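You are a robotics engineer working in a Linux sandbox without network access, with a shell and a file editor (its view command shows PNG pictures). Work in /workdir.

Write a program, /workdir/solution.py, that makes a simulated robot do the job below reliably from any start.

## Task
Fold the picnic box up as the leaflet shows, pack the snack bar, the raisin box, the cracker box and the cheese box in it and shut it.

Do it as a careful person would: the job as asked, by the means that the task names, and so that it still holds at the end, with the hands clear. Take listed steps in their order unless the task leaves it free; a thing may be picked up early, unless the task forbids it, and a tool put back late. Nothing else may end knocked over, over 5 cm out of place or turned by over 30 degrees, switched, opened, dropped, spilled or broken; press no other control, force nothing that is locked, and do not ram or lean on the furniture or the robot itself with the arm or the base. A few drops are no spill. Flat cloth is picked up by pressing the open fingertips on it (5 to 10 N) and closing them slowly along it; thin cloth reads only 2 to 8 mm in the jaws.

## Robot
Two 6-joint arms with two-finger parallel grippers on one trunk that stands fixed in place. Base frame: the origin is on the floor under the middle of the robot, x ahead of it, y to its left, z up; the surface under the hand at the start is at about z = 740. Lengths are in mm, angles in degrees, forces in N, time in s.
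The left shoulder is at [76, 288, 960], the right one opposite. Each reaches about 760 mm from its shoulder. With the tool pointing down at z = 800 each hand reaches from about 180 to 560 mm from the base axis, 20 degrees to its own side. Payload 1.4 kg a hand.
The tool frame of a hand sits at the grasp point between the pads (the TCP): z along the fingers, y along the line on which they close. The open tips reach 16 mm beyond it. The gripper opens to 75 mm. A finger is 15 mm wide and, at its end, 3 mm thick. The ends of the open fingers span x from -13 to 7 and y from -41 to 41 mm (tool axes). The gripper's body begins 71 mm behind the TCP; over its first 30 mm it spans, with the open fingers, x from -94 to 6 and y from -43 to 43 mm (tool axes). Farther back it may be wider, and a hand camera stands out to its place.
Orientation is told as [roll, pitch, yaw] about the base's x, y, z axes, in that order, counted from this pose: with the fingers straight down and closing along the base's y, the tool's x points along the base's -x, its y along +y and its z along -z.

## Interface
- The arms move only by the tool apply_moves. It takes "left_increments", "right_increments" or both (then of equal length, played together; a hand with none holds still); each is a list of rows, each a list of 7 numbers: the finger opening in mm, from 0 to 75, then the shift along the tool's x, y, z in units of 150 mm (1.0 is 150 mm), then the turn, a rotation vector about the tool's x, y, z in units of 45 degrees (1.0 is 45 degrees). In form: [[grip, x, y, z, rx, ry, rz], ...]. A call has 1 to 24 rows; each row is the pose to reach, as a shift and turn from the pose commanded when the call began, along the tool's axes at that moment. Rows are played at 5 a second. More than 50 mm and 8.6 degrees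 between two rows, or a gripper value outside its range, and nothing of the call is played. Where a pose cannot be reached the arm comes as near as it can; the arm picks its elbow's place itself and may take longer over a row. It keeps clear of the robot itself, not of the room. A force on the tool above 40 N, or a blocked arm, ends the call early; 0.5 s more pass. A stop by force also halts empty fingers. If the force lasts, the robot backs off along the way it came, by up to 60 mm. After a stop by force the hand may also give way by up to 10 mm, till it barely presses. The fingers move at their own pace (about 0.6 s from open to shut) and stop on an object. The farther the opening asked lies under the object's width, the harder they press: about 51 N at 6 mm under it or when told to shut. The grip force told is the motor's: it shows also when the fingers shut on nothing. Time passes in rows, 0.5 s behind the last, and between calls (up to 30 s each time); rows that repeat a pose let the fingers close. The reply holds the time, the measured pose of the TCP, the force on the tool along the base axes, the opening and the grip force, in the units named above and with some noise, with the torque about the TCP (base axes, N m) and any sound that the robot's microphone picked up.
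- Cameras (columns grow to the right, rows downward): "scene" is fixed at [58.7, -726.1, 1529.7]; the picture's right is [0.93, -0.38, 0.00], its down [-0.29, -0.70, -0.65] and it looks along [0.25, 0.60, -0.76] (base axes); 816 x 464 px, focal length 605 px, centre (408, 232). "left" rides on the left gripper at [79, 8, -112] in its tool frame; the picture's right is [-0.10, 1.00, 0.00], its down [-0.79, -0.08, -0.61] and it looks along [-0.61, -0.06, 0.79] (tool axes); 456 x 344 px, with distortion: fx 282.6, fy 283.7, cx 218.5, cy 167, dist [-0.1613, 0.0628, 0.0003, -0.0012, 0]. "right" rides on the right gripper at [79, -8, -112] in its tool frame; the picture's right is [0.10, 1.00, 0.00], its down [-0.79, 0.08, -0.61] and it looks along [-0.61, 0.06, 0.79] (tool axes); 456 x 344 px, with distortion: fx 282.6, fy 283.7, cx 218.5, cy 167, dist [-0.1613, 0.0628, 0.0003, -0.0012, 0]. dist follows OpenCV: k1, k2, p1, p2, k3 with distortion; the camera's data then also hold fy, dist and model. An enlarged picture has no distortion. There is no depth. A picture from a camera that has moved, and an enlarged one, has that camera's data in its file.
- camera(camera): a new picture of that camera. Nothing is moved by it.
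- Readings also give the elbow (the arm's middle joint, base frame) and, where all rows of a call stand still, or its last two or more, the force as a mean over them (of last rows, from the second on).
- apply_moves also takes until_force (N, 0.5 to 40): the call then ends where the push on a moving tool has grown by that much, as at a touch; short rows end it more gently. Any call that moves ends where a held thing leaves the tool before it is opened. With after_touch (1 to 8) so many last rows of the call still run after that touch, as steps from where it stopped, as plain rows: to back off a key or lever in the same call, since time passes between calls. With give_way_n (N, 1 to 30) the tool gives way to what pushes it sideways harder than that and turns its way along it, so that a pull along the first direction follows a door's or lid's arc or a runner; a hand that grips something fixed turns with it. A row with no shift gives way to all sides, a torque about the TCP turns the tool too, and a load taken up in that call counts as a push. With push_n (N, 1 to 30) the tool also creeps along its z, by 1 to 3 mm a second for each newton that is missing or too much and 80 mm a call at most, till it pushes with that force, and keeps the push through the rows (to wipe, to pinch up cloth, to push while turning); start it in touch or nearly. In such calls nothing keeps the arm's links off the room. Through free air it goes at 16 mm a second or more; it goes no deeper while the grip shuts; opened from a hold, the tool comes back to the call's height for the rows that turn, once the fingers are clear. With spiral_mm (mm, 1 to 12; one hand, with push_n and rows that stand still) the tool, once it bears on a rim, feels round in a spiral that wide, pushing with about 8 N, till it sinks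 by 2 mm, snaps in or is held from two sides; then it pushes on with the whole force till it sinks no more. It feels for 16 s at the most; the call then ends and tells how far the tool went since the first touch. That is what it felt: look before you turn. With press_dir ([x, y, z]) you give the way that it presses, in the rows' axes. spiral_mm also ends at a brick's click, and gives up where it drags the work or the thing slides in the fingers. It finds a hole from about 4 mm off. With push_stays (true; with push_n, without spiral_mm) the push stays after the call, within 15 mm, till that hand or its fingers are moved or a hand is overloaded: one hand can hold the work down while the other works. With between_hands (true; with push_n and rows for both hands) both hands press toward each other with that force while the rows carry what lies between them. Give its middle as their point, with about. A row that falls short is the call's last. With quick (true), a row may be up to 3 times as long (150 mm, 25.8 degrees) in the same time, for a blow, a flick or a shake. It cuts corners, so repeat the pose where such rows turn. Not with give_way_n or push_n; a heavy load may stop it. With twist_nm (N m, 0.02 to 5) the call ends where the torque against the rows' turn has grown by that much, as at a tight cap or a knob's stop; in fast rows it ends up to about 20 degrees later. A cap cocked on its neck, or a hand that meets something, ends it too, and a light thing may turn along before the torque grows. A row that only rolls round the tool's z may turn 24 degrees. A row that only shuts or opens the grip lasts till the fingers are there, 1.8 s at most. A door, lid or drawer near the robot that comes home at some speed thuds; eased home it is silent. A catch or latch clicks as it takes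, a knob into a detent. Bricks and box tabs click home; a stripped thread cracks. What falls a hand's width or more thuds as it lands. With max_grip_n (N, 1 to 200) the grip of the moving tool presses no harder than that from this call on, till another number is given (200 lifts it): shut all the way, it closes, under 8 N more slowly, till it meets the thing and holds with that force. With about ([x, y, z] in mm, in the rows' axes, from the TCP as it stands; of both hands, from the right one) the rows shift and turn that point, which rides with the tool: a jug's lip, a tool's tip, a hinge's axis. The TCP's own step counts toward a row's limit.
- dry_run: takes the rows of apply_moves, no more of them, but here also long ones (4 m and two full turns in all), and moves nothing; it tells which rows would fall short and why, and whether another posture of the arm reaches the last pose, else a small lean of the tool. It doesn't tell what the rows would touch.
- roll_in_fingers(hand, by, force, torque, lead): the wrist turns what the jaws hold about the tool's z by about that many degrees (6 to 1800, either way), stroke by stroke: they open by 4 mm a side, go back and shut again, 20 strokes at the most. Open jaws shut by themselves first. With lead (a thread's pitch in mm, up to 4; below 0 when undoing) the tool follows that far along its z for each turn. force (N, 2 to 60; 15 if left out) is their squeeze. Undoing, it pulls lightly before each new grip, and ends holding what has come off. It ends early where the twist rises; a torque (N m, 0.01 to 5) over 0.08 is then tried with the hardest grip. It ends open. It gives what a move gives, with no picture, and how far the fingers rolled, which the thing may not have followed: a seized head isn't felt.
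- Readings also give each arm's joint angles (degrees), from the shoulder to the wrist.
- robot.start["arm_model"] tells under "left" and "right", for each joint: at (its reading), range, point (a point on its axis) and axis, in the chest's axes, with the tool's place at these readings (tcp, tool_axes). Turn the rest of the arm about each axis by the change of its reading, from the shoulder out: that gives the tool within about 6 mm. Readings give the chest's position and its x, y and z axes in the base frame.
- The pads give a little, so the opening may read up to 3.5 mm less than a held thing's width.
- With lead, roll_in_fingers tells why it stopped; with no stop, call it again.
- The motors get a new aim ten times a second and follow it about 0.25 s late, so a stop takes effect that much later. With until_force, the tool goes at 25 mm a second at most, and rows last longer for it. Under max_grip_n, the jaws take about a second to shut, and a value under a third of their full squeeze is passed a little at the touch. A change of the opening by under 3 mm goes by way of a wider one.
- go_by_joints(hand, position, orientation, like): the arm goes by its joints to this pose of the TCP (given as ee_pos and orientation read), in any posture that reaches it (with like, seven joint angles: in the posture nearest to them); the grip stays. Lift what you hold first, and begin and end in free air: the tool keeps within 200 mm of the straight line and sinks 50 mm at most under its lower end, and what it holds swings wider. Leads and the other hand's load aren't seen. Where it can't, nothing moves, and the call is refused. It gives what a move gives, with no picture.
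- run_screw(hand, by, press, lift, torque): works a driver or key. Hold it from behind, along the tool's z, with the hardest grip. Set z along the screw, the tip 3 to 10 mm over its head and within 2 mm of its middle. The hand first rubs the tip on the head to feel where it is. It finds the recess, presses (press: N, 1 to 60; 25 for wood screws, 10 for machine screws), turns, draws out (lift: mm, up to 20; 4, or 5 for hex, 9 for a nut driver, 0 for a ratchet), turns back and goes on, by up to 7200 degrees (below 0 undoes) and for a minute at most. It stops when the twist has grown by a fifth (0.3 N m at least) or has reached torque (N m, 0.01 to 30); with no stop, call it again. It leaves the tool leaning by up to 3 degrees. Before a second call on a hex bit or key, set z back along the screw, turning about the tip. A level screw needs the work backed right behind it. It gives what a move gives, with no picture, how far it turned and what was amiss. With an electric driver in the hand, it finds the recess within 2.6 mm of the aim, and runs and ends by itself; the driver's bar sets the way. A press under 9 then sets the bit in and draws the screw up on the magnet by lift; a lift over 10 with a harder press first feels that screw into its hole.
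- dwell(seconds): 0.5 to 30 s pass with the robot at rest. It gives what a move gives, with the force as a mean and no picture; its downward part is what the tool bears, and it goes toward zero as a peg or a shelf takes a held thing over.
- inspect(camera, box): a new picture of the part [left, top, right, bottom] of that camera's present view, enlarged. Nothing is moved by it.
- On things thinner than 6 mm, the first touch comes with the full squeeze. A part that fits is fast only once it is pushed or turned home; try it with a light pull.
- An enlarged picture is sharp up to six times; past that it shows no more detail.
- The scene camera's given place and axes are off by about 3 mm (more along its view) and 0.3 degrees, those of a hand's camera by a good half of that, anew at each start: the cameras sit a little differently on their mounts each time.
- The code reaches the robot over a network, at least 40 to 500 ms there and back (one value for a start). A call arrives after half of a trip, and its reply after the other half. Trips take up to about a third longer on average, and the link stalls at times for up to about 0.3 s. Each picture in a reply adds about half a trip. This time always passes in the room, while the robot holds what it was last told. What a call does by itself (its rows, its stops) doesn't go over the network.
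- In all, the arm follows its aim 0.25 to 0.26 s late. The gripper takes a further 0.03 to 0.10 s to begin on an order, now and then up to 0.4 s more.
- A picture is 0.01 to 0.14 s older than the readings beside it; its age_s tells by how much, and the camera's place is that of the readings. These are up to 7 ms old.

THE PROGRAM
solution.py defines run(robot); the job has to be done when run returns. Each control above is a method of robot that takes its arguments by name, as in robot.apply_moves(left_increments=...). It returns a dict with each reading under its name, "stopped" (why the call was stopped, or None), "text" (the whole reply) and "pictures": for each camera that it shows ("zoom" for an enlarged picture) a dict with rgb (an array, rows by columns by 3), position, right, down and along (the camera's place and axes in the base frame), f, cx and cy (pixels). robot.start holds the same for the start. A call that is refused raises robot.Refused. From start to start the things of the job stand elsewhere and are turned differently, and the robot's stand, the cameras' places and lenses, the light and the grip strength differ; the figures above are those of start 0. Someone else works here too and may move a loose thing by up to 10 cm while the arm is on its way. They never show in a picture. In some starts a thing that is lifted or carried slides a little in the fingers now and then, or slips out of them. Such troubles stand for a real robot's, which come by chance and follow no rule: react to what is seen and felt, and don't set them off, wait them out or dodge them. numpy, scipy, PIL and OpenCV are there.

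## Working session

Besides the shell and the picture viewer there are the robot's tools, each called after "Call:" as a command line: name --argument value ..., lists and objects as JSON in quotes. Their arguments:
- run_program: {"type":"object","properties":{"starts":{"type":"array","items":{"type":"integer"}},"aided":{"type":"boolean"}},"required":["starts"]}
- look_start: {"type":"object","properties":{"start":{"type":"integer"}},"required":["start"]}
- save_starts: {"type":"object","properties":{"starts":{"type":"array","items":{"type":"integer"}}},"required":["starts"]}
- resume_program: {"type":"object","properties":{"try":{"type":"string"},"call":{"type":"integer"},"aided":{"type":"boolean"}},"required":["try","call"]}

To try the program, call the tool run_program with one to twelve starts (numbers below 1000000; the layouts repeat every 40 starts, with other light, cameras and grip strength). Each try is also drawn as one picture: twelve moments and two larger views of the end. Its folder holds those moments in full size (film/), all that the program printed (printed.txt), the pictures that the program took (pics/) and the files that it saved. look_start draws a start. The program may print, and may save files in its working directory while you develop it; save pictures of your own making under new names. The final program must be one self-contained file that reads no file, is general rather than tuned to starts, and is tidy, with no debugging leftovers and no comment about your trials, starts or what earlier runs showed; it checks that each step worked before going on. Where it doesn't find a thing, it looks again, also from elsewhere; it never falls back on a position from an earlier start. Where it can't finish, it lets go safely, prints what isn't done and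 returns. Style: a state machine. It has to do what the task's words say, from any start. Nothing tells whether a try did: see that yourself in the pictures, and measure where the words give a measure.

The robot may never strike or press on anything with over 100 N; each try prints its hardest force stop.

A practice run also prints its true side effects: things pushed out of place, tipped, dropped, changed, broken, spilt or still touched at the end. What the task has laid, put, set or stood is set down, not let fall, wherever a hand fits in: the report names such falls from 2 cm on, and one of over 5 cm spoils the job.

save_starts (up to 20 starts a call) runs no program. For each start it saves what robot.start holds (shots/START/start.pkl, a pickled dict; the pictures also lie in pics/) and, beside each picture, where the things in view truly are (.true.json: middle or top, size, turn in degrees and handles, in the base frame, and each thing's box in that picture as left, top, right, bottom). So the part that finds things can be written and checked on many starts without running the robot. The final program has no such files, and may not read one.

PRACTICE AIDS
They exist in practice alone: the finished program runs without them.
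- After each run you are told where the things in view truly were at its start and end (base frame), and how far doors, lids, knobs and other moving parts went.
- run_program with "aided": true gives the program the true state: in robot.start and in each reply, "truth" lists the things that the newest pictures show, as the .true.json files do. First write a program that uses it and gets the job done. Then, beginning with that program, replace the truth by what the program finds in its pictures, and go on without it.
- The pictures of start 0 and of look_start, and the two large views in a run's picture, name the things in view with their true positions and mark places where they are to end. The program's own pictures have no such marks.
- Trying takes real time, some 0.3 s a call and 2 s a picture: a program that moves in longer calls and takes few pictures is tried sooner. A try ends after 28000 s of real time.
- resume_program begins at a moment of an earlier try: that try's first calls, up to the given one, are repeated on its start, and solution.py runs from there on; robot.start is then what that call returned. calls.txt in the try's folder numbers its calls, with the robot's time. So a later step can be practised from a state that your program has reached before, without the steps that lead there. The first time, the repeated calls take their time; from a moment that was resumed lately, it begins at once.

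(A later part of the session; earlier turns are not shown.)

```bash
cd /workdir; cat src/rig.py src/snack.py src/dev.py mk.py
```

```text
class Rig:
    """Moves the two hands and takes pictures, in true poses, and knows what is in the way."""

    MARGINS = vec(18, 14, 45, 60, 14, 25)

    def __init__(self, robot):
        self.robot, self.reading = robot, robot.start
        self.hands = [Hand(robot.start, name) for name in HANDS]
        self.scene_error = np.zeros(6)
        self.box, self.snacks, self.leaflet = None, {}, None
        self.clicks = 0

    def other(self, hand):
        return self.hands[hand is self.hands[0]]

    def play(self, rows, **options):
        """Play rows of (joint angles, opening) for each hand; False if the robot stopped on the way.

        Card that slips from between the fingers is no reason to stop."""
        for _ in range(40):
            count = max(len(r) for r in rows.values())
            size = int(np.ceil(count / np.ceil(count / 24)))
            rows = {hand: r + r[-1:] * (count - len(r)) for hand, r in rows.items()}
            self.reading = self.robot.apply_moves(**{hand.name + "_increments": hand.increments(r[:size]) for hand, r in rows.items()}, **options)
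            self.clicks += str(self.reading.get("heard")).count("click")
            stopped = self.reading["stopped"] or ""
            if stopped or any("out of reach" in key for key in self.reading):
                still = {hand: (hand.q, hand.goal) for hand in self.hands if stopped and hand not in rows}
                for hand in [*rows, *still]:
                    self.take_reading(hand)
                row = re.search(r"row (\d+).*left the tool", stopped)
                if not row or any(len(hand.load) for hand in rows):
                    return False
                for hand, (q, goal) in still.items():
                    self.play({hand: self.joint_rows(hand, [(hand.q, hand.grip), (q, hand.grip)])})
                    hand.goal = goal
                row = min(int(row[1]), size) - 1
                rows = {hand: self.joint_rows(hand, [(hand.q, r[row][1]), r[row]]) + r[row + 1:] for hand, r in rows.items()}
            elif size == count:
                return True
            else:
                rows = {hand: r[size:] for hand, r in rows.items()}
        return False

    def take_reading(self, hand):
        hand.q = hand.arm.solve(*read_pose(self.reading, hand.name), hand.q)[0]
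        hand.aim, hand.goal = hand.arm.chain(hand.q)[:2], None

    def joint_rows(self, hand, stops, step=44, turn=8.2):
        """Rows that lead by straight lines of the joints through these (joint angles, opening)."""
        rows = []
        for (q0, g0), (q1, g1) in zip(stops, stops[1:]):
            poses = [hand.arm.chain(q0 + (q1 - q0) * k)[:2] for k in np.linspace(0, 1, 5)]
            need = max(max(np.linalg.norm(b[0] - a[0]) / step, np.degrees(np.linalg.norm(logm(a[1].T @ b[1]))) / turn)
                       for a, b in zip(poses, poses[1:]))
            n = max(1, int(np.ceil(4 * need)))
            rows += [(q0 + (q1 - q0) * k / n, g0 + (g1 - g0) * k / n) for k in range(1, n + 1)]
        return rows

    def move(self, paths, step=20.0, turn=6.0, **options):
        """Lead each hand by straight lines through its poses, all in step."""
        stops = {hand: [(hand.q, hand.grip)] for hand in paths}
        legs = [list(zip([hand.pose()] + path, path)) for hand, path in paths.items()]
        for pairs in zip(*legs):
            need = max(max(np.linalg.norm(b.p - a.p) / step, np.degrees(np.linalg.norm(logm(a.R.T @ b.R))) / turn,
                           np.linalg.norm((b.push - a.push) * vec(1, 1, 0.4)) / 2.5) for a, b in pairs)
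            n = max(1, int(np.ceil(need - 0.01)))
            for hand, (a, b) in zip(paths, pairs):
                for k in np.arange(1, n + 1) / n:
                    q = hand.command(a.p + (b.p - a.p) * k, a.R @ expm(logm(a.R.T @ b.R) * k), stops[hand][-1][0])[2]
                    stops[hand].append((q + hand.strain(q, a.push + (b.push - a.push) * k), a.grip + (b.grip - a.grip) * k))
        done = self.play({hand: self.joint_rows(hand, s) for hand, s in stops.items()}, **options)
        for hand, path in paths.items():
            hand.goal = path[-1] if done else None
        return done

    def felt_pose(self, hand):
        """The true pose of the hand by its last reading."""
        return Pose(*hand.true_pose(*read_pose(self.reading, hand.name), hand.q), self.reading[hand.name + "_opening"])

    def force(self, hand):
        return np.array(self.reading[hand.name + "_wrist_force"])

    def lag(self, hand):
        """How far the hand is from where it is told to be."""
        return read_pose(self.reading, hand.name)[0] - hand.aim[0]

    def true_up(self, hand):
        """In free air: make up for what the hand has fallen short of its command."""
        if np.linalg.norm(self.lag(hand)) > 3.5:
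            goal = hand.q, hand.grip
            self.take_reading(hand)
            self.play({hand: self.joint_rows(hand, [(hand.q, hand.grip), goal])})

    def set_grip(self, hand, grip, **options):
        return self.play({hand: [(hand.q, grip)] * 2}, **options)

    def wait(self, seconds):
        self.reading = self.robot.dwell(seconds=seconds)

    def room(self, hand, q, grip, others=None):
        """The arm's distances from table, box, stand, other arm, snacks and leaflet."""
        balls = hand.balls(q, grip)
        out = np.full(6, 500.0)
        out[0] = (balls[:, 2] - balls[:, 3]).min() - TABLE
        out[2] = stand_gap(balls[4:])
        out[3] = gap(balls, self.other(hand).balls() if others is None else others)
        if self.box is not None:
            out[1] = card_gaps(balls[6:], self.box).min()
        if self.snacks:
            out[4] = gap(balls, np.vstack([snack.balls() for snack in self.snacks.values()]))
        if self.leaflet is not None:
            out[5] = gap(balls, self.leaflet)
        return out

    def reach(self, hand, pose, miss=1.5):
        """Joint angles for a pose, or None if the arm can't take it."""
        q, off = hand.command(pose.p, pose.R, hand.arm.q0)[2:]
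        return q if off <= miss else None

    def plan(self, hand, pose):
        """Rows that take the hand through free air to a pose, or None."""
        here, start = hand.pose(), (hand.q, hand.grip)
        goal = (hand.command(pose.p, pose.R, hand.arm.q0)[2], pose.grip)
        others = self.other(hand).balls()
        least = np.minimum(self.MARGINS, np.minimum(self.room(hand, *start, others), self.room(hand, *goal, others)) - 2)

        def aside(a, shift):
            return hand.command(a.p + shift, a.R, hand.arm.q0)[2], a.grip

        def free(a, b):
            n = int(np.abs(b[0] - a[0]).max() / 2.5) + 2
            shares = sorted(np.arange(1, n + 1) / n, key=lambda k: abs(k - 0.5))
            return all((self.room(hand, a[0] + (b[0] - a[0]) * k, a[1] + (b[1] - a[1]) * k, others) >= least).all() for k in shares)

        shifts = [vec(x, hand.side * y, z) for x, y, z in ((0, 0, 45), (0, 45, 45), (0, 0, 100), (-50, 60, 80), (0, 130, 90), (-60, 0, 170), (0, 200, 160))]
        leave = [start] + [s for s in (aside(here, d) for d in shifts + [-70 * here.R[:, 2]]) if free(start, s)]
        enter = [goal] + [s for s in (aside(pose, d) for d in shifts + [-70 * pose.R[:, 2]]) if free(s, goal)]
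        home = (hand.command(*self.rest_pose(hand)[:2], hand.arm.q0)[2], pose.grip)
        ways = [[start, a] + via + [b, goal] for a in leave for b in enter for via in ([], [home])]
        for way in sorted(ways, key=lambda w: sum(np.abs(b[0] - a[0]).max() for a, b in zip(w, w[1:]))):
            if all(free(a, b) for a, b in zip(way[1:-2], way[2:-1])):
                return self.joint_rows(hand, way[:1] + [b for a, b in zip(way, way[1:]) if b is not a])
        return None

    def rest_pose(self, hand, grip=None):
        return Pose(vec(310, hand.side * 460, 900), axes(-EZ, vec(-1, hand.side * 0.3, 0)), hand.grip if grip is None else grip)

    def travel(self, goals, **options):
        """Take hands through free air to their poses: together if they keep clear of each other, else in turn."""
        plans = {hand: self.plan(hand, pose) for hand, pose in goals.items()}
        if len(plans) == 2:
            (a, rows_a), (b, rows_b) = plans.items()
            if not (rows_a and rows_b) or any(
                    gap(a.balls(*rows_a[min(i, len(rows_a) - 1)]), b.balls(*rows_b[min(i, len(rows_b) - 1)])) < self.MARGINS[3]
                    for i in range(max(len(rows_a), len(rows_b)))):
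                for hand in sorted(goals, key=lambda h: -gap(h.balls(self.reach(h, goals[h], 50)), self.other(h).balls())):
                    self.travel({hand: goals[hand]}, **options)
                return
        if not all(plans.values()):
            raise Trouble("no free way for the %s hand" % next(iter(plans)).name)
        if not self.play(plans, **options):
            raise Trouble("a hand was stopped on its way")

    def look(self, hand, true=True):
        """A picture of a hand's camera, or of the scene camera for None."""
        name = hand.name if hand else "scene"
        picture = self.robot.camera(camera=name)["pictures"][name]
        if hand is None:
            view = View(picture)
            if true:
                view.R, view.p = view.R @ expm(np.radians(self.scene_error[3:])).T, view.p + self.scene_error[:3]
            return view
        hand.cast = hand.cast or colour_cast(picture["rgb"])
        view = View(picture, hand.cast)
        if true:
            view.R, view.p = hand.camera(hand.reading_of(view))
        return view


SNACKS = {"snack bar": (125, 34, 21), "cheese box": (46, 20, 50), "cracker box": (52, 22, 56), "raisin box": (42, 19, 56)}


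class Snack:
    """A snack as a block: its middle, its turn, its length, width and height as it lies, and the level under it."""

    def __init__(self, name, x, y, yaw, size=None, level=TABLE):
        self.name, self.x, self.y, self.yaw, self.level = name, x, y, yaw, level
        self.size = vec(*(SNACKS[name] if size is None else size))

    def put(self, x, y, yaw, level=TABLE):
        return Snack(self.name, x, y, yaw, self.size, level)

    def points(self, local):
        return local @ rot(EZ, self.yaw).T + vec(self.x, self.y, self.level + self.size[2] / 2)

    def balls(self):
        radius = self.size.min() / 2
        grid = np.meshgrid(*[np.linspace(radius - half, half - radius, int(np.ceil(half / radius * 1.5 - 0.5))) for half in self.size / 2])
        centres = self.points(np.column_stack([g.ravel() for g in grid]))
        return np.c_[centres, np.full(len(centres), radius + 2)]

    def width(self, turn):
        """Its width between fingers that point along this turn from its length."""
        return self.size[1 - round(turn / 90) % 2]

    def grasp(self, turn, lean, near, grip):
        """The fingers astride it, with the wrist leaning toward this turn from its length and nearer to that end by so much."""
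        heading = rot(EZ, self.yaw + turn) @ EX
        R = axes(-cos(lean) * EZ - sin(lean) * heading, heading)
        pads = vec(self.x, self.y, self.level + max(15.5, self.size[2] - 22)) + near * heading
        return Pose(pads - 4 * R[:, 2], R, min(75.0, self.width(turn) + grip))


# ---------------- development harness
import pickle, base64, zlib, time
TN = {'front wall': 'front', 'back wall': 'back', 'lid': 'lid', 'tuck flap': 'tuck', 'lid flap': 'tuck'}
for s_ in HANDS:
    TN.update({s_ + ' outer wall': s_ + ' outer', s_ + ' wall top': s_ + ' top', s_ + ' inner wall': s_ + ' inner', s_ + ' front ear': s_ + ' front ear', s_ + ' back ear': s_ + ' back ear', s_ + ' lid wing': s_ + ' wing'})
def short(n): return ''.join(w[0] for w in n.split()).upper() if ' ' in n else n[:2]
ABORT = True
class Counted:
    def __init__(s, robot, n): s.robot, s.n, s.start, s.Refused, s.log, s.truth = robot, n, robot.start, robot.Refused, [], robot.start.get('truth', [])
    def __getattr__(s, name):
        def call(**kw):
            r = getattr(s.robot, name)(**kw); s.n += 1; s.truth = r.get('truth', s.truth)
            s.log.append((s.n, name, {k: v for k, v in r.items() if k not in ('pictures', 'arm_model')}, [h.q.copy() for h in s.job.hands]))
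            odd = [str(v)[:90] for k, v in r.items() if v and (k == 'stopped' or 'out of reach' in k or 'sound' in k or 'heard' in k)]
            if odd: print('   !', s.n, *odd)
            if r.get('stopped') and ABORT and 'left the tool' not in r['stopped']: s.job.note('stopped'); raise Trouble('dev abort')
            return r
        return call
def overlay(v, B, k=1):
    im = cv2.resize(v.rgb[:, :, ::-1], None, fx=k, fy=k, interpolation=cv2.INTER_CUBIC).copy(); Rs, ts = B.frames()
    for i, n in enumerate(NAMES):
        o = PANELS[n][3]; P = np.vstack([np.linspace(a, b, 8) for a, b in zip(o, np.roll(o, -1, 0))]); px, ok = v.project(np.c_[P, np.full(len(P), 1.5)] @ Rs[i].T + ts[i])
        q = np.round(((px + .5) * k - .5) * 16).astype(np.int32)
        for j in range(len(q) - 1):
            if ok[j] and ok[j + 1]: cv2.line(im, tuple(map(int, q[j])), tuple(map(int, q[j + 1])), (0, 0, 255), 1, cv2.LINE_AA, 4)
    return im
class Dev(Job):
    def note(self, *words, views=(), box=None, shot=None):
        R = self.robot; T = {t['name']: t for t in R.truth}; out = [R.n, *[round(float(w), 1) if isinstance(w, (float, np.floating)) else w.round(1).tolist() if isinstance(w, np.ndarray) else w for w in words]]
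        if box is not None:
            out = out[:3] + ['est', round(box.x, 1), round(box.y, 1), round(box.yaw, 1), {short(k): round(float(a)) for k, a in box.folds.items() if k in words[2]}, 'sd', [float(x) for x in words[2].values()]]
            for i, v in enumerate(views): cv2.imwrite('z%03d%s.png' % (R.n, 'abcd'[i]), overlay(v, box))
            pickle.dump(([(v.rgb, v.R, v.p, v.f, v.centre, v.dist) for v in views], vars(self.box), vars(box), R.truth), open('m%03d.pkl' % R.n, 'wb'))
        elif self.box is not None:
            h = self.worker; p, Rm = h.true_pose(*read_pose(self.reading, h.name), h.q); g = h.pose()
            out += ['tip', self.box.local(p + Rm @ vec(-1.5, 0, 16)).round().astype(int).tolist(), 'd', ((p + 16 * Rm[:, 2] - g.p - 16 * g.R[:, 2]) @ rot(EZ, self.box.yaw)).round().astype(int).tolist(), 'a', int(np.degrees(np.linalg.norm(logm(Rm.T @ g.R)))), 'F', [int(x) for x in self.reading[h.name + '_wrist_force']], 'H', int(self.reading[self.other(h).name + '_wrist_force'][2])]
        if 'picnic box' in T:
            b = T['picnic box']; out += ['|', int(b['centre'][0]), int(b['centre'][1]), int(b['yaw'] + 90), *(['tilt', b['tilt']] if b['tilt'] else [])]
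            out += [' '.join('%s%d' % (short(TN.get(n[11:], n)), round(t['now'])) for n, t in T.items() if 'now' in t and abs(t['now']) > 1.9)]
        print(*out)
    def tab(self, hand, *w):
        T = {t['name'][11:]: t.get('now') for t in self.robot.truth}; o, t, i = (T.get(hand.name + n, 0) for n in (' outer wall', ' wall top', ' inner wall'))
        p = vec(108.2, 1.5) + 63.1 * vec(cos(o), sin(o)) + 6.9 * vec(cos(o + t), sin(o + t)) + 63.8 * vec(cos(o + t + i), sin(o + t + i))
        print(self.robot.n, 'tab', *w, o, t, i, p.round(1), 'open', self.reading[hand.name + '_opening'], self.reading[hand.name + '_finger_force'], [int(x) for x in self.reading[hand.name + '_wrist_force']])
    def true_snacks(self):
        for t in self.robot.truth:
            if t['name'] in SNACKS: self.snacks[t['name']] = Snack(t['name'], *t['centre'][:2], t['yaw'], t['size'])
    def find_snacks(self):
        self.travel({h: self.rest_pose(h, 75.0) for h in self.hands}); self.look(None); self.true_snacks()
        if len(self.snacks) < 4: self.look(self.hands[0]); self.true_snacks()
        print('snacks', {n[:4]: (int(s.x), int(s.y), int(s.yaw)) for n, s in self.snacks.items()})
    def raise_front(self):
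        if not self.snacks:
            w = self.worker; self.clear_table(); self.worker = w
        return super().raise_front()
    def zoom(self, w=110, at=(0, 0, 40)):
        px = View(self.scene_picture).project(self.box.at(*at)[None])[0][0]
        r = self.robot.inspect(camera='scene', box=[int(max(0, px[0] - w)), int(max(0, px[1] - w * .57)), int(min(816, px[0] + w)), int(min(464, px[1] + w * .57))])
        cv2.imwrite('z%03ds.png' % self.robot.n, r['pictures']['zoom']['rgb'][:, :, ::-1])
    def tipshot(self, hand):
        r = self.robot.inspect(camera=hand.name, box=[150, 75, 302, 189])
        cv2.imwrite('z%03dt.png' % self.robot.n, r['pictures']['zoom']['rgb'][:, :, ::-1])
def pack(o):
    if isinstance(o, dict): return {k: pack(v) for k, v in o.items()}
    if isinstance(o, list): return [pack(v) for v in o]
    if isinstance(o, Pose): return ('POSE', tuple(o))
    if type(o).__name__ in ('Hand', 'Arm', 'Box', 'Snack'): return ('OBJ', type(o).__name__, pack(vars(o)))
    return o
def unpack(o):
    if isinstance(o, dict): return {k: unpack(v) for k, v in o.items()}
    if isinstance(o, list): return [unpack(v) for v in o]
    if isinstance(o, tuple) and len(o) == 2 and isinstance(o[0], str) and o[0] == 'POSE': return Pose(*o[1])
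    if isinstance(o, tuple) and len(o) == 3 and isinstance(o[0], str) and o[0] == 'OBJ':
        x = object.__new__(globals()[o[1]]); vars(x).update(unpack(o[2])); return x
    return o
def run(robot):
    if SNAP:
        n, state, d = pickle.loads(zlib.decompress(base64.b64decode(SNAP))); job = object.__new__(Dev); vars(job).update(unpack(d))
        job.robot = Counted(robot, n); job.worker = job.hands[job.worker]; state = FIRST or state
    else:
        job = Dev(Counted(robot, 0)); state = 'survey'; job.scene_picture = dict(robot.start['pictures']['scene'], rgb=np.zeros((464, 816, 3), np.uint8))
    job.robot.job = job; vars(job).setdefault('clicks', 0)
    for h in job.hands: vars(h).setdefault('goal', None); vars(h).setdefault('load', np.zeros((0, 4)))
    try:
        while True:
            d = {k: v for k, v in vars(job).items() if k != 'robot'}; d['worker'] = job.hands.index(job.worker); d['reading'] = {k: v for k, v in job.reading.items() if k not in ('pictures', 'truth', 'text')}
            open('snap_%s_%d.txt' % (state, job.robot.n), 'w').write(base64.b64encode(zlib.compress(pickle.dumps((job.robot.n, state, pack(d))))).decode())
            print('==', state, job.robot.n, 't', job.reading.get('time_s'))
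            if state in ('done', LAST): break
            state = getattr(job, state)()
    except Trouble as e:
        print('TROUBLE', e)
    finally:
        pickle.dump(job.robot.log, open('log.pkl', 'wb'))
"""mk.py [LAST] [snapfile [FIRST]]: build a development solution.py"""
import sys,os
a=sys.argv[1:]+['']*3
src=''.join(open(f'/workdir/src/{n}.py').read() for n in('base','model','geo','view','hand','snack','rig','job') if os.path.exists(f'/workdir/src/{n}.py'))
src+=f"\nLAST={a[0]!r}\nFIRST={a[2]!r}\nSNAP={open(a[1]).read() if a[1] else ''!r}\n"+open('/workdir/src/dev.py').read()
if a[2].startswith('exp'): src+='\n'+open('/workdir/src/exp.py').read()
open('/workdir/solution.py','w').write(src)
```

```bash
cd /workdir; cat src/view.py; ls tmp; ls runs | tail -12
```

```text
def chroma(rgb):
    r, g, b = cv2.GaussianBlur(rgb.astype(np.float32), (0, 0), 0.7).transpose(2, 0, 1)
    return np.log((r + 6) / (b + 6)), np.log((g + 6) / (r + 6)), (r + g + b) / 3, (r + g) / 2 - b


def colour_cast(rgb):
    """How far a camera's picture of the blue table is off its plain colour; None if it shows too little of it."""
    warm, green, light, _ = chroma(rgb)
    blue = (green - warm > 0.14) & (light > 40)
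    if blue.mean() < 0.05:
        return None
    return np.median(warm[blue]) + 0.25, np.median(green[blue]) - 0.15


class View:
    """One picture with its camera; R takes the base frame to the camera's axes."""

    def __init__(self, picture, cast=None):
        self.rgb = picture["rgb"]
        self.R = Rot.from_matrix([picture["right"], picture["down"], picture["along"]]).as_matrix()
        self.p = np.array(picture["position"], float)
        self.f = vec(picture["f"], picture.get("fy", picture["f"]))
        self.centre = vec(picture["cx"], picture["cy"]) - 0.5
        self.dist = np.array(picture.get("dist", np.zeros(5)), float)
        self.size = vec(*self.rgb.shape[1::-1])
        cast = cast or colour_cast(self.rgb) or (0, 0)
        warm, green, self.light, self.yellow = chroma(self.rgb)
        self.warm, self.green = warm - cast[0], green - cast[1]
        self.card = ((self.warm > 0.65) & (self.green > -0.45) & (self.green < -0.08)).astype(np.float32)
        self.table = ((self.green - self.warm > 0.2) & (self.warm > -0.6) & (self.green < 0.32)).astype(np.float32)

    def project(self, points, R=None, p=None):
        """Pixels of these points, and which of them lie in the picture."""
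        c = (points - (self.p if p is None else p)) @ (self.R if R is None else R).T
        xy = c[:, :2] / np.maximum(c[:, 2:], 1.0)
        r2 = (xy * xy).sum(1, keepdims=True)
        k1, k2, p1, p2, _ = self.dist
        near = np.minimum(r2, 2.0)
        swirl = 2 * xy[:, :1] * xy[:, 1:] * vec(p1, p2) + (near + 2 * xy * xy) * vec(p2, p1)
        px = (xy * (1 + k1 * near + k2 * near * near) + swirl) * self.f + self.centre
        return px, (c[:, 2] > 20) & (r2[:, 0] < 2) & (px > 2).all(1) & (px < self.size - 3).all(1)

    def rays(self, px):
        K = np.array([[self.f[0], 0, self.centre[0]], [0, self.f[1], self.centre[1]], [0, 0, 1]])
        xy = cv2.undistortPoints(np.asarray(px, float).reshape(-1, 1, 2), K, self.dist).reshape(-1, 2)
        return np.c_[xy, np.ones(len(xy))] @ self.R

    def on_level(self, px, z):
        d = self.rays(px)
        return self.p + d * ((z - self.p[2]) / d[:, 2:])


def sample(image, px):
    px = px.astype(np.float32)
    if px.ndim == 2:
        return image[tuple(np.clip(np.round(px[:, ::-1]).astype(int), 0, np.array(image.shape[:2]) - 1).T)]
    return cv2.remap(image, px[..., 0], px[..., 1], cv2.INTER_LINEAR, borderMode=cv2.BORDER_REPLICATE)


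def depth_to_card(origin, points, Rs, ts, skip=None):
    """For the ray to each point, the share of its length at which it first meets a panel."""
    first = np.full(len(points), np.inf)
    for i, name in enumerate(NAMES):
        o, d = (origin - ts[i]) @ Rs[i], (points - origin) @ Rs[i]
        k = (BOARD / 2 - o[2]) / np.where(np.abs(d[:, 2]) < 1e-6, 1e-6, d[:, 2])
        hit = (k > 0) & within(PANELS[name][3], o[:2] + k[:, None] * d[:, :2], 0.5)
        if skip is not None:
            hit &= skip != i
        first = np.where(hit, np.minimum(first, k), first)
    return first


def find_edges(view, box, reach, R=None, p=None):
    """Look for the box's outline within reach (mm) of where it is expected: panels, flat points, pixels, normals."""
    eye = view.p if p is None else p
    Rs, ts = box.frames()
    Rp, tp = Rs[EDGE_PANEL], ts[EDGE_PANEL]
    above = np.einsum("ij,ij->i", eye - tp, Rp[:, :, 2]) - BOARD / 2
    flat = np.c_[EDGE_AT, np.where(above > 0, BOARD, 0.0)]
    points = np.einsum("nij,nj->ni", Rp, flat) + tp
    out = np.einsum("nij,nj->ni", Rp[:, :, :2], EDGE_NORMAL)
    px, seen = view.project(points, R, p)
    far = np.linalg.norm(points - eye, axis=1)
    along = view.project(points + np.cross(Rp[:, :, 2], out), R, p)[0] - px
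    normal = np.c_[along[:, 1], -along[:, 0]] / (np.linalg.norm(along, axis=1)[:, None] + 1e-9)
    across = ((view.project(points + out, R, p)[0] - px) * normal).sum(1)
    normal *= np.sign(across)[:, None]
    scale = view.f[0] / far
    seen &= np.abs(across) > 0.2 * scale
    seen &= depth_to_card(eye, points, Rs, ts, EDGE_PANEL) > 1 - 4 / far
    seen &= np.isinf(depth_to_card(eye, points + 6 * out, Rs, ts))
    i = np.flatnonzero(seen)
    if len(i) == 0:
        return i, flat[i], px[i], normal[i], scale[i]
    span = np.clip(reach * scale[i], 2.5, 60)[:, None]
    steps = np.arange(-int(span.max()) - 2, int(span.max()) + 3, 1.0)
    line = px[i, None] + normal[i, None] * steps[:, None]
    drop = sample(view.yellow, line - 0.7 * normal[i, None]) - sample(view.yellow, line + 0.7 * normal[i, None])
    beyond = line + normal[i, None] * (3 + 2.2 * scale[i, None, None])
    good = (sample(view.card, line - 2.5 * normal[i, None]) > 0.5) & (sample(view.table, beyond) > 0.5)
    score = np.where(good & (np.abs(steps) <= span), drop * np.exp(-0.5 * (steps / span) ** 2), 0)
    k = np.clip(score.argmax(1), 1, len(steps) - 2)
    a, b, c = (drop[np.arange(len(i)), k + j] for j in (-1, 0, 1))
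    shift = steps[k] + np.clip(0.5 * (a - c) / np.minimum(a - 2 * b + c, -1e-3), -1, 1)
    found = score.max(1) > 7
    i, shift = i[found], shift[found]
    return EDGE_PANEL[i], flat[i], px[i] + normal[i] * shift[:, None], normal[i], scale[i]


def edge_errors(view, edges, frames, R=None, p=None):
    """How far the outline lies from the edges found, in units of what is to be expected."""
    panel, flat, px, normal, scale = edges
    points = np.einsum("nij,nj->ni", frames[0][panel], flat) + frames[1][panel]
    return ((view.project(points, R, p)[0] - px) * normal).sum(1) / np.hypot(0.5, 0.5 * scale)


def settle(errors, x, spread, soft=1.5, rounds=3):
    """Robust least squares of errors(x), with x held to zero by its spread; also gives the weight of the result."""
    for _ in range(rounds):
        e = errors(x)
        J = np.column_stack([(errors(x + d) - e) / 1e-3 for d in np.eye(len(x)) * 1e-3])
        w = 1 / (1 + (e / soft) ** 2)
        weight = J.T @ (J * w[:, None]) + np.diag(1 / spread ** 2)
        x = x - np.linalg.solve(weight, J.T @ (w * e) + x / spread ** 2)
    return x, weight


def agreement(view, box):
    """Card minus table inside the box's outline, counted in pixels."""
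    mask = np.zeros(view.card.shape, np.uint8)
    for R, t, name in zip(*box.frames(), NAMES):
        corners = PANELS[name][3]
        rim = np.linspace(corners, np.roll(corners, -1, 0), 3, endpoint=False).transpose(1, 0, 2).reshape(-1, 2)
        px = view.project(np.c_[rim, np.full(len(rim), BOARD / 2)] @ R.T + t)[0]
        cv2.fillPoly(mask, [np.round(np.clip(px, -2000, 3000)).astype(np.int32)], 1)
    inside = mask > 0
    return view.card[inside].sum() - view.table[inside].sum()


def search_box(views, box, reach, turn):
    """The pose within this reach and turn of the given one that best fits the pictures, roughly, and how well."""
    Rs, ts = Box(0, 0, 0, box.folds).frames()
    inner = np.einsum("nij,nj->ni", Rs[EDGE_PANEL, :, :2], EDGE_AT - 9 * EDGE_NORMAL) + ts[EDGE_PANEL]
    outer = np.einsum("nij,nj->ni", Rs[EDGE_PANEL, :, :2], EDGE_AT + 9 * EDGE_NORMAL) + ts[EDGE_PANEL]
    best, step = box.copy(), max(reach / 14, 4.0)
    while True:
        shifts = np.arange(-reach, reach + 0.1, step)
        shifts = np.array([(x, y, 0) for x in shifts for y in shifts]) + vec(best.x, best.y, 0)
        clear = [np.isinf(depth_to_card(v.p, outer @ rot(EZ, best.yaw).T + vec(best.x, best.y, 0), *best.frames())) for v in views]
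        found = []
        for yaw in best.yaw + np.linspace(-turn, turn, 2 * int(np.ceil(turn * 3 / step)) + 1):
            score = np.zeros(len(shifts))
            for view, free in zip(views, clear):
                for points, sign in ((inner[::3], 1), (outer[free][::3], -1)):
                    px, seen = view.project((points @ rot(EZ, yaw).T + shifts[:, None]).reshape(-1, 3))
                    score += sign * (seen * sample(view.card - view.table, px)).reshape(len(shifts), -1).sum(1)
            found.append((score.max(), *shifts[score.argmax(), :2], yaw))
        score, best.x, best.y, best.yaw = max(found)
        if step <= 4:
            return best, score
        reach, turn, step = 1.5 * step, step / 2, max(step / 3, 4.0)


def moved_camera(view, x):
    """The camera's axes and place after a shift and a turn (degrees) about a point before it."""
    turn = expm(np.radians(x[3:]))
    pivot = view.p + 150 * view.R[2]
    return view.R @ turn.T, pivot + x[:3] + turn @ (view.p - pivot)


def place_camera(view, box, spread):
    """Where a camera truly is, from the box's outline: its shift and turn, and the weight of that; None if it is not seen."""
    x, frames = np.zeros(6), box.frames()
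    for reach in (36, 24, 12, 6, 3, 2):
        edges = find_edges(view, box, reach, *moved_camera(view, x))
        if len(edges[0]) < 35:
            return None
        x, weight = settle(lambda y: edge_errors(view, edges, frames, *moved_camera(view, y)), x, spread, max(1.5, reach / 2))
    if np.median(np.abs(edge_errors(view, edges, frames, *moved_camera(view, x)))) > 0.8:
        return None
    return x, weight


def fit_box(views, box, folds=(), reach=12.0, slack=15.0):
    """Fit the box's pose and these folds to its edges; gives the box, what is uncertain of each, and the edges that agree."""
    spread = np.r_[slack, slack, slack / 3, np.full(len(folds), 12.0), np.tile([0.3, 0.3, 1.0, 0.3, 0.3, 0.3], len(views))]
    n = 3 + len(folds)

    def posed(x):
        new = Box(box.x + x[0], box.y + x[1], box.yaw + x[2], box.folds)
        new.folds.update({name: box.folds.get(name, 0.0) + d for name, d in zip(folds, x[3:])})
        return new, [moved_camera(v, y) for v, y in zip(views, x[n:].reshape(-1, 6))]

    def errors(x):
        new, cameras = posed(x)
        frames = new.frames()
        return np.concatenate([edge_errors(v, e, frames, *c) for v, e, c in zip(views, edges, cameras)])

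    x = np.zeros(len(spread))
    for r in (reach, reach * 0.6, reach * 0.3, 2):
        new, cameras = posed(x)
        edges = [find_edges(v, new, max(r, 2), *c) for v, c in zip(views, cameras)]
        x, weight = settle(errors, x, spread, max(1.5, r / 2))
    doubt = np.sqrt(np.diag(np.linalg.inv(weight)))
    return posed(x)[0], dict(zip(("x", "y", "yaw", *folds), doubt)), int((np.abs(errors(x)) < 2).sum())
a1.py
cal.pkl
chk.py
f2.py
f3.py
f4.py
fake.py
g1.py
job_049.py
job_old1.py
job_old2.py
k1.py
k2.py
k3.py
k4.py
k5.py
k6.py
ko.py
l1.py
l2.py
lg.py
m1.png
m2.png
mean.npy
mm.py
mont.py
near.py
o1.txt
o2.txt
p1.py
rect.py
s1.py
t1.py
t2.py
t3.py
t4.py
t5.py
t6.py
t7.py
t8.py
t9.py
vis.py
zm.py
044_start36
045_start36
046_start36
047_start36
048_start36
049_start36
050_start36
051_start36
052_start36
053_start36
054_start36
055_start36
```

```bash
cd /workdir; for r in 052 053 054 055; do echo "=== $r"; cat runs/${r}_start36/printed.txt | cut -c1-230 | tail -32; done
```

```text
=== 052
204 tab 89.6 94.9 85.5 [101.8   0.3] open 0.0 44.2 [1, 0, 24]
205 rolled tip [-22, -104, 96] d [0, 0, -1] a 0 F [-3, -2, -1] H 14 | 412 -4 -2 LFE88 RT94 fr87 RFE90 RI86 RO90 RBE90 LBE75
== second_side 209 t 394.3
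213 rim 2.5 tip [-68, -59, 40] d [0, -1, 0] a 0 F [0, 0, 12] H 0 | 411 -5 -2 RFE90 fr87 RT94 RI86 RO90 RBE90 ba86 LFE88
215 measure 23 est 409.3 -11.9 -2.1 {} sd [1.8, 1.0, 0.4] | 411 -5 -2 RFE90 fr87 RT94 RI86 RO90 RBE90 ba86
216 lifted tip [-23, 260, 7] d [-1, 2, -1] a 0 F [0, -1, 2] H -2 | 409 -12 -2 tilt 1 RFE90 fr87 RT94 RI86 RO90 RBE90 ba86
217 in tip [-24, 228, 19] d [-2, 2, -3] a 0 F [2, 1, -1] H -2 | 409 -12 -2 tilt 2 RFE90 fr87 RT94 RI86 RO90 LO4 RBE90 LFE88 LBE75
218 under tip [-23, 227, 26] d [-1, 2, -2] a 0 F [2, 2, -1] H 14 | 411 -10 -2 LI5 RFE90 fr88 LT5 RT94 RI86 RO90 LO10 RBE90 LFE88 LBE75
218 follow [407.8, -13.7, -2.2] tip [-23, 227, 26] d [-1, 2, -2] a 0 F [2, 2, -1] H 14 | 411 -10 -2 LI5 RFE90 fr88 LT5 RT94 RI86 RO90 LO10 RBE90 LFE88 LBE75
220 half tip [-23, 175, 86] d [-1, 0, 0] a 0 F [3, 3, -2] H 13 | 411 -10 -2 LI9 RFE90 LT16 fr88 RT94 RI86 RO90 LO41 LFE88 RBE90 LBE81
221 follow [408.1, -14.2, -2.3] tip [-24, 110, 109] d [-2, -2, 0] a 0 F [3, 1, 0] H 13 | 411 -10 -2 LI7 RFE90 LT14 fr88 RT94 RI86 RO90 LFE89 LO80 LBE88
222 upright tip [-24, 111, 109] d [-2, -2, 0] a 0 F [0, 1, 0] H 17 | 411 -10 -2 LI6 RFE90 LT14 fr88 RT94 RI86 RO90 LFE89 LO80 LBE88
== roll_side 222 t 413.9
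223 roll 60 tip [-24, 98, 66] d [-2, -2, 1] a 0 F [0, 0, 5] H 16 | 411 -10 -2 LT44 LFE90 LI12 LO90 RFE90 fr88 RI86 RT94 LBE90 RO90 RBE90
224 roll 114 tip [-23, 100, 44] d [-1, 2, -5] a 1 F [1, 0, 6] H 16 | 411 -10 -2 LFE89 LT91 LO88 LI37 RFE90 fr87 LBE89 RI86 RT94 RO90 RBE90
225 held tip [-23, 100, 43] d [-1, 3, -6] a 1 F [0, -1, 6] H 15 | 411 -10 -2 LFE89 LT92 LO88 LI38 RFE90 fr87 LBE89 RI86 RT94 RO90 RBE90
226 near tip [-22, 92, 17] d [0, -2, 0] a 0 F [-3, 1, 2] H 16 | 411 -10 -2 LFE90 LI58 LO89 LT98 RFE90 fr87 LBE90 RI86 RT94 RO90 RBE90
226 tab 89.0 98.1 58.1 [75.7  5.8] open 31.5 0.8 [-3, 1, 2]
   ! 227 stopped in row 3 (left hand): the held thing left the tool; the commanded pose is now the 
229 tab 89.2 76.2 94.4 [91.1  3.5] open 17.3 7.9 [2, -2, 3]
   ! 230 stopped in row 2 (left hand): the held thing left the tool; the commanded pose is now the 
232 tab 9.5 89.9 69.3 109.5 [100.4   3.3] open 10.1 5.9 [1, -2, 5]
233 tab 9.5 89.9 69.3 109.5 [100.4   3.3] open 10.1 5.5 [0, -2, 6]
234 tab 0 90.0 70.2 109.9 [101.8   3.1] open 8.6 48.9 [0, 0, 3]
235 tab 14 89.8 69.6 108.1 [99.2  3.3] open 14.6 0.7 [0, 0, 2]
236 opened 16.3 tip [-22, 104, 14] d [0, -1, -1] a 0 F [1, -2, 0] H 16 | 411 -10 -2 LFE90 LO90 LI108 LT70 RFE90 fr87 LBE90 RI86 RT93 RO90 RBE90
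237 above tip [-24, 105, 80] d [-2, 0, -1] a 0 F [0, 0, -1] H 17 | 411 -10 -2 LT70 RFE90 LFE90 LI108 fr87 LO90 RI86 RT93 RO90 LBE90
238 pressed tip [-28, 103, 63] d [-6, 2, -4] a 0 F [0, 1, 26] H 15 | 411 -10 -2 LT70 LFE90 RFE90 LI107 LO90 fr87 RI86 RT93 RO90 LBE90
238 tab 89.8 70.4 107.2 [99.   3.2] open 0.0 43.9 [0, 1, 26]
239 rolled tip [-22, 102, 96] d [0, 1, -1] a 0 F [0, 0, -1] H 17 | 411 -10 -2 LT70 RFE90 fr87 LFE90 LI108 RI86 RT93 LO90 RO90 LBE90
246 measure 64 est 402.9 -15.3 -2.3 {} sd [0.4, 0.5, 0.2] | 412 -10 -2 RT93 LT70 LFE90 RFE90 RO90 LO90 LI108 RI86
== pack 246 t 448.2
=== 053
== first_side 166 t 328.4
168 measure 34 est 407.7 -6.8 -2.7 {} sd [1.5, 1.2, 0.3] | 407 -2 -3 LFE88 fr84 LBE75 ba80 RFE89 RBE83
169 lifted tip [-22, -258, 7] d [0, 0, 0] a 0 F [-1, 0, 1] H 0 | 408 -3 -2 tilt 12 LFE88 fr72 LBE75 RFE89 ba80
170 in tip [-19, -227, 19] d [3, -1, -4] a 0 F [0, -2, -3] H 0 | 407 2 -2 tilt 11 RI3 LFE88 RT3 fr74 RO6 LBE75 RFE89 RBE83
171 under tip [-20, -227, 25] d [2, -1, -3] a 0 F [0, -2, -1] H 14 | 411 -3 -2 RI6 LFE88 RT7 fr84 RO11 LBE75 RFE89 RBE83 ba80
171 follow [407.6, -5.6, -2.4] tip [-20, -227, 25] d [2, -1, -3] a 0 F [0, -2, -1] H 14 | 411 -3 -2 RI6 LFE88 RT7 fr84 RO11 LBE75 RFE89 RBE83 ba80
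173 half tip [-21, -172, 87] d [1, 3, 1] a 0 F [3, -2, -1] H 12 | 411 -3 -2 RI7 LFE88 RT8 fr84 RO51 RFE89 RBE83 LBE75
174 follow [407.6, -5.6, -2.3] tip [-23, -111, 109] d [-1, 1, -1] a 0 F [-1, -1, 0] H 11 | 411 -3 -2 RI6 LFE88 RT7 fr84 RFE89 RO86 RBE89 LBE75
175 upright tip [-23, -111, 109] d [-1, 1, -1] a 0 F [0, 0, 0] H 17 | 411 -3 -2 RI6 LFE88 RT6 fr88 RFE89 RO86 RBE89 LBE75
== roll_side 175 t 343.1
177 held tip [-23, -106, 41] d [-1, -8, -8] a 2 F [2, 1, 3] H 14 | 411 -3 -2 RFE89 RT96 RO88 RI39 LFE88 RBE89 fr88 LBE75 ba86
178 tab 88.9 98.0 57.6 [75.1  6.2] open 31.9 0.6 [0, -1, 3]
179 tab 90.1 70.3 109.8 [101.8   3.1] open 8.6 47.2 [0, 0, 4]
   ! 180 click, click heard: click, click
180 tab 89.6 81.2 98.4 [100.9   1.9] open 10.3 1.2 [-1, -1, 2]
181 tab 89.6 81.2 98.0 [100.5   1.9] open 0.0 41.2 [1, 0, 0]
182 pressed tip [-26, -108, 63] d [-4, -3, -4] a 1 F [-1, 0, 26] H 15 | 411 -3 -2 RT95 LFE88 RFE90 RO90 RI85 fr88 RBE90 LBE75 ba86
182 tab 89.7 94.8 85.4 [101.5   0.3] open 0.0 41.1 [-1, 0, 26]
TROUBLE the tabs do not click
=== 054
== first_side 166 t 328.4
168 measure 34 est 407.2 -7.8 -2.7 {} sd [1.5, 1.1, 0.3] | 407 -2 -3 LFE88 fr84 LBE75 ba80 RFE89 RBE83
169 lifted tip [-22, -258, 8] d [0, 0, 1] a 0 F [-2, 0, 1] H -1 | 408 -4 -2 tilt 12 LFE88 fr72 LBE75 RFE89 ba80
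170 in tip [-19, -228, 18] d [3, -1, -4] a 1 F [3, -3, -1] H 0 | 408 0 -2 tilt 11 RI3 LFE88 RT4 fr74 RO6 LBE75 RFE89 RBE83
171 under tip [-21, -227, 25] d [1, -1, -3] a 0 F [1, -3, -2] H 15 | 410 -4 -2 RI6 LFE88 RT7 fr84 RO12 LBE75 RFE89 RBE83 ba80
171 follow [407.1, -7.1, -2.6] tip [-21, -227, 25] d [1, -1, -3] a 0 F [1, -3, -2] H 15 | 410 -4 -2 RI6 LFE88 RT7 fr84 RO12 LBE75 RFE89 RBE83 ba80
173 half tip [-22, -172, 88] d [0, 3, 1] a 0 F [4, -3, -1] H 15 | 410 -4 -2 RI7 LFE88 RT8 fr84 RO51 RFE89 RBE83 LBE75
174 follow [407.1, -7.2, -2.6] tip [-23, -111, 109] d [-1, 1, 0] a 0 F [0, -1, -2] H 15 | 410 -4 -2 RI6 LFE88 RT7 fr84 RFE89 RO86 RBE89 LBE75
175 upright tip [-23, -111, 109] d [-1, 2, 0] a 0 F [1, 0, 0] H 13 | 410 -4 -2 RI6 LFE88 RT6 fr87 RFE89 RO87 RBE89 LBE75
== roll_side 175 t 343.1
177 held tip [-23, -106, 41] d [-1, -8, -8] a 2 F [1, 2, 1] H 14 | 410 -5 -2 RFE90 RT97 RO88 RI39 LFE88 RBE89 fr88 LBE75 ba86
178 tab 88.9 98.0 57.5 [75.   6.2] open 31.9 1.2 [-2, 0, 1]
179 tab 90.3 70.1 110.0 [101.8   3.1] open 8.6 57.0 [-1, 0, 3]
180 tab 89.9 69.3 109.5 [100.4   3.3] open 10.4 3.1 [0, 0, 4]
181 tab 89.9 69.4 109.4 [100.4   3.3] open 0.0 38.1 [0, -1, 0]
182 pressed tip [-26, -108, 63] d [-4, -3, -4] a 1 F [0, 0, 26] H 15 | 411 -4 -2 RT70 LFE88 RFE90 RI109 RO90 fr88 RBE90 LBE75
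182 tab 89.8 69.9 108.8 [100.3   3.2] open 0.0 38.6 [0, 0, 26]
TROUBLE the tabs do not click
=== 055
== first_side 166 t 328.4
168 measure 35 est 407.5 -6.9 -2.7 {} sd [1.5, 1.2, 0.3] | 407 -2 -3 LFE88 fr84 LBE75 ba80 RFE89 RBE83
169 lifted tip [-22, -258, 8] d [0, 0, 0] a 0 F [-1, 0, 1] H -2 | 407 -3 -2 tilt 12 LFE88 fr72 LBE75 RFE89 ba80
170 in tip [-19, -227, 18] d [3, -1, -4] a 0 F [2, -3, -1] H -1 | 407 2 -2 tilt 11 RI3 LFE88 RT4 fr74 RO6 LBE75 RFE89 RBE83
171 under tip [-20, -227, 25] d [2, -1, -3] a 0 F [0, -2, -2] H 15 | 410 -3 -2 RI6 LFE88 RT7 fr84 RO12 LBE75 RFE89 RBE83 ba80
171 follow [407.6, -4.9, -2.2] tip [-20, -227, 25] d [2, -1, -3] a 0 F [0, -2, -2] H 15 | 410 -3 -2 RI6 LFE88 RT7 fr84 RO12 LBE75 RFE89 RBE83 ba80
173 half tip [-22, -172, 87] d [0, 3, 1] a 0 F [0, -1, 0] H 14 | 411 -3 -2 RI7 LFE88 RT8 fr84 RO51 RFE89 RBE83 LBE75
174 follow [407.7, -5.1, -2.2] tip [-23, -112, 109] d [-1, 1, 0] a 0 F [-1, -1, -1] H 13 | 411 -3 -2 RI6 LFE88 RT7 fr84 RFE89 RO86 RBE89 LBE75
175 upright tip [-23, -111, 109] d [-1, 1, 0] a 0 F [-1, -1, 0] H 14 | 411 -3 -2 RI6 LFE88 RT6 fr87 RFE89 RO86 RBE89 LBE75
== roll_side 175 t 343.1
177 held tip [-23, -105, 41] d [-1, -8, -8] a 2 F [0, 1, 3] H 14 | 411 -3 -2 RFE89 RT84 RO88 RI53 LFE88 RBE89 fr87 LBE75 ba84
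178 tab 89.0 93.2 65.2 [77.9  5.4] open 29.6 1.5 [-3, -3, 4]
180 tab 90.0 69.1 111.0 [101.9   3.3] open 8.4 57.3 [2, 4, 1]
   ! 181 row 1 (row 1: the arm can't take that pose from this posture; short by 0.0 mm and 3.0 degr
181 tab 90.0 70.4 109.7 [101.8   3.1] open 8.9 15.8 [0, 0, -1]
182 tab 90.0 69.8 110.2 [101.7   3.2] open 8.7 38.9 [-2, 6, 4]
183 tab 89.8 76.1 104.1 [101.7   2.5] open 9.7 0.4 [-1, 0, 1]
184 tab 89.8 76.4 103.9 [101.8   2.4] open 8.6 56.5 [0, 7, -3]
185 tab 89.7 77.1 102.1 [100.6   2.4] open 10.6 0.1 [0, 0, 0]
186 tab 89.7 77.1 102.1 [100.6   2.4] open 0.0 43.9 [2, 1, 0]
187 pressed tip [-47, -143, 48] d [-25, -26, -19] a 5 F [-1, 0, 1] H 9 | 410 -13 -3 tilt 1 RFE90 LFE88 RT77 RO90 RI102 fr87 RBE90 LBE75
187 tab 89.7 77.1 102.1 [100.6   2.4] open 0.0 43.7 [-1, 0, 1]
TROUBLE the tabs do not click
```

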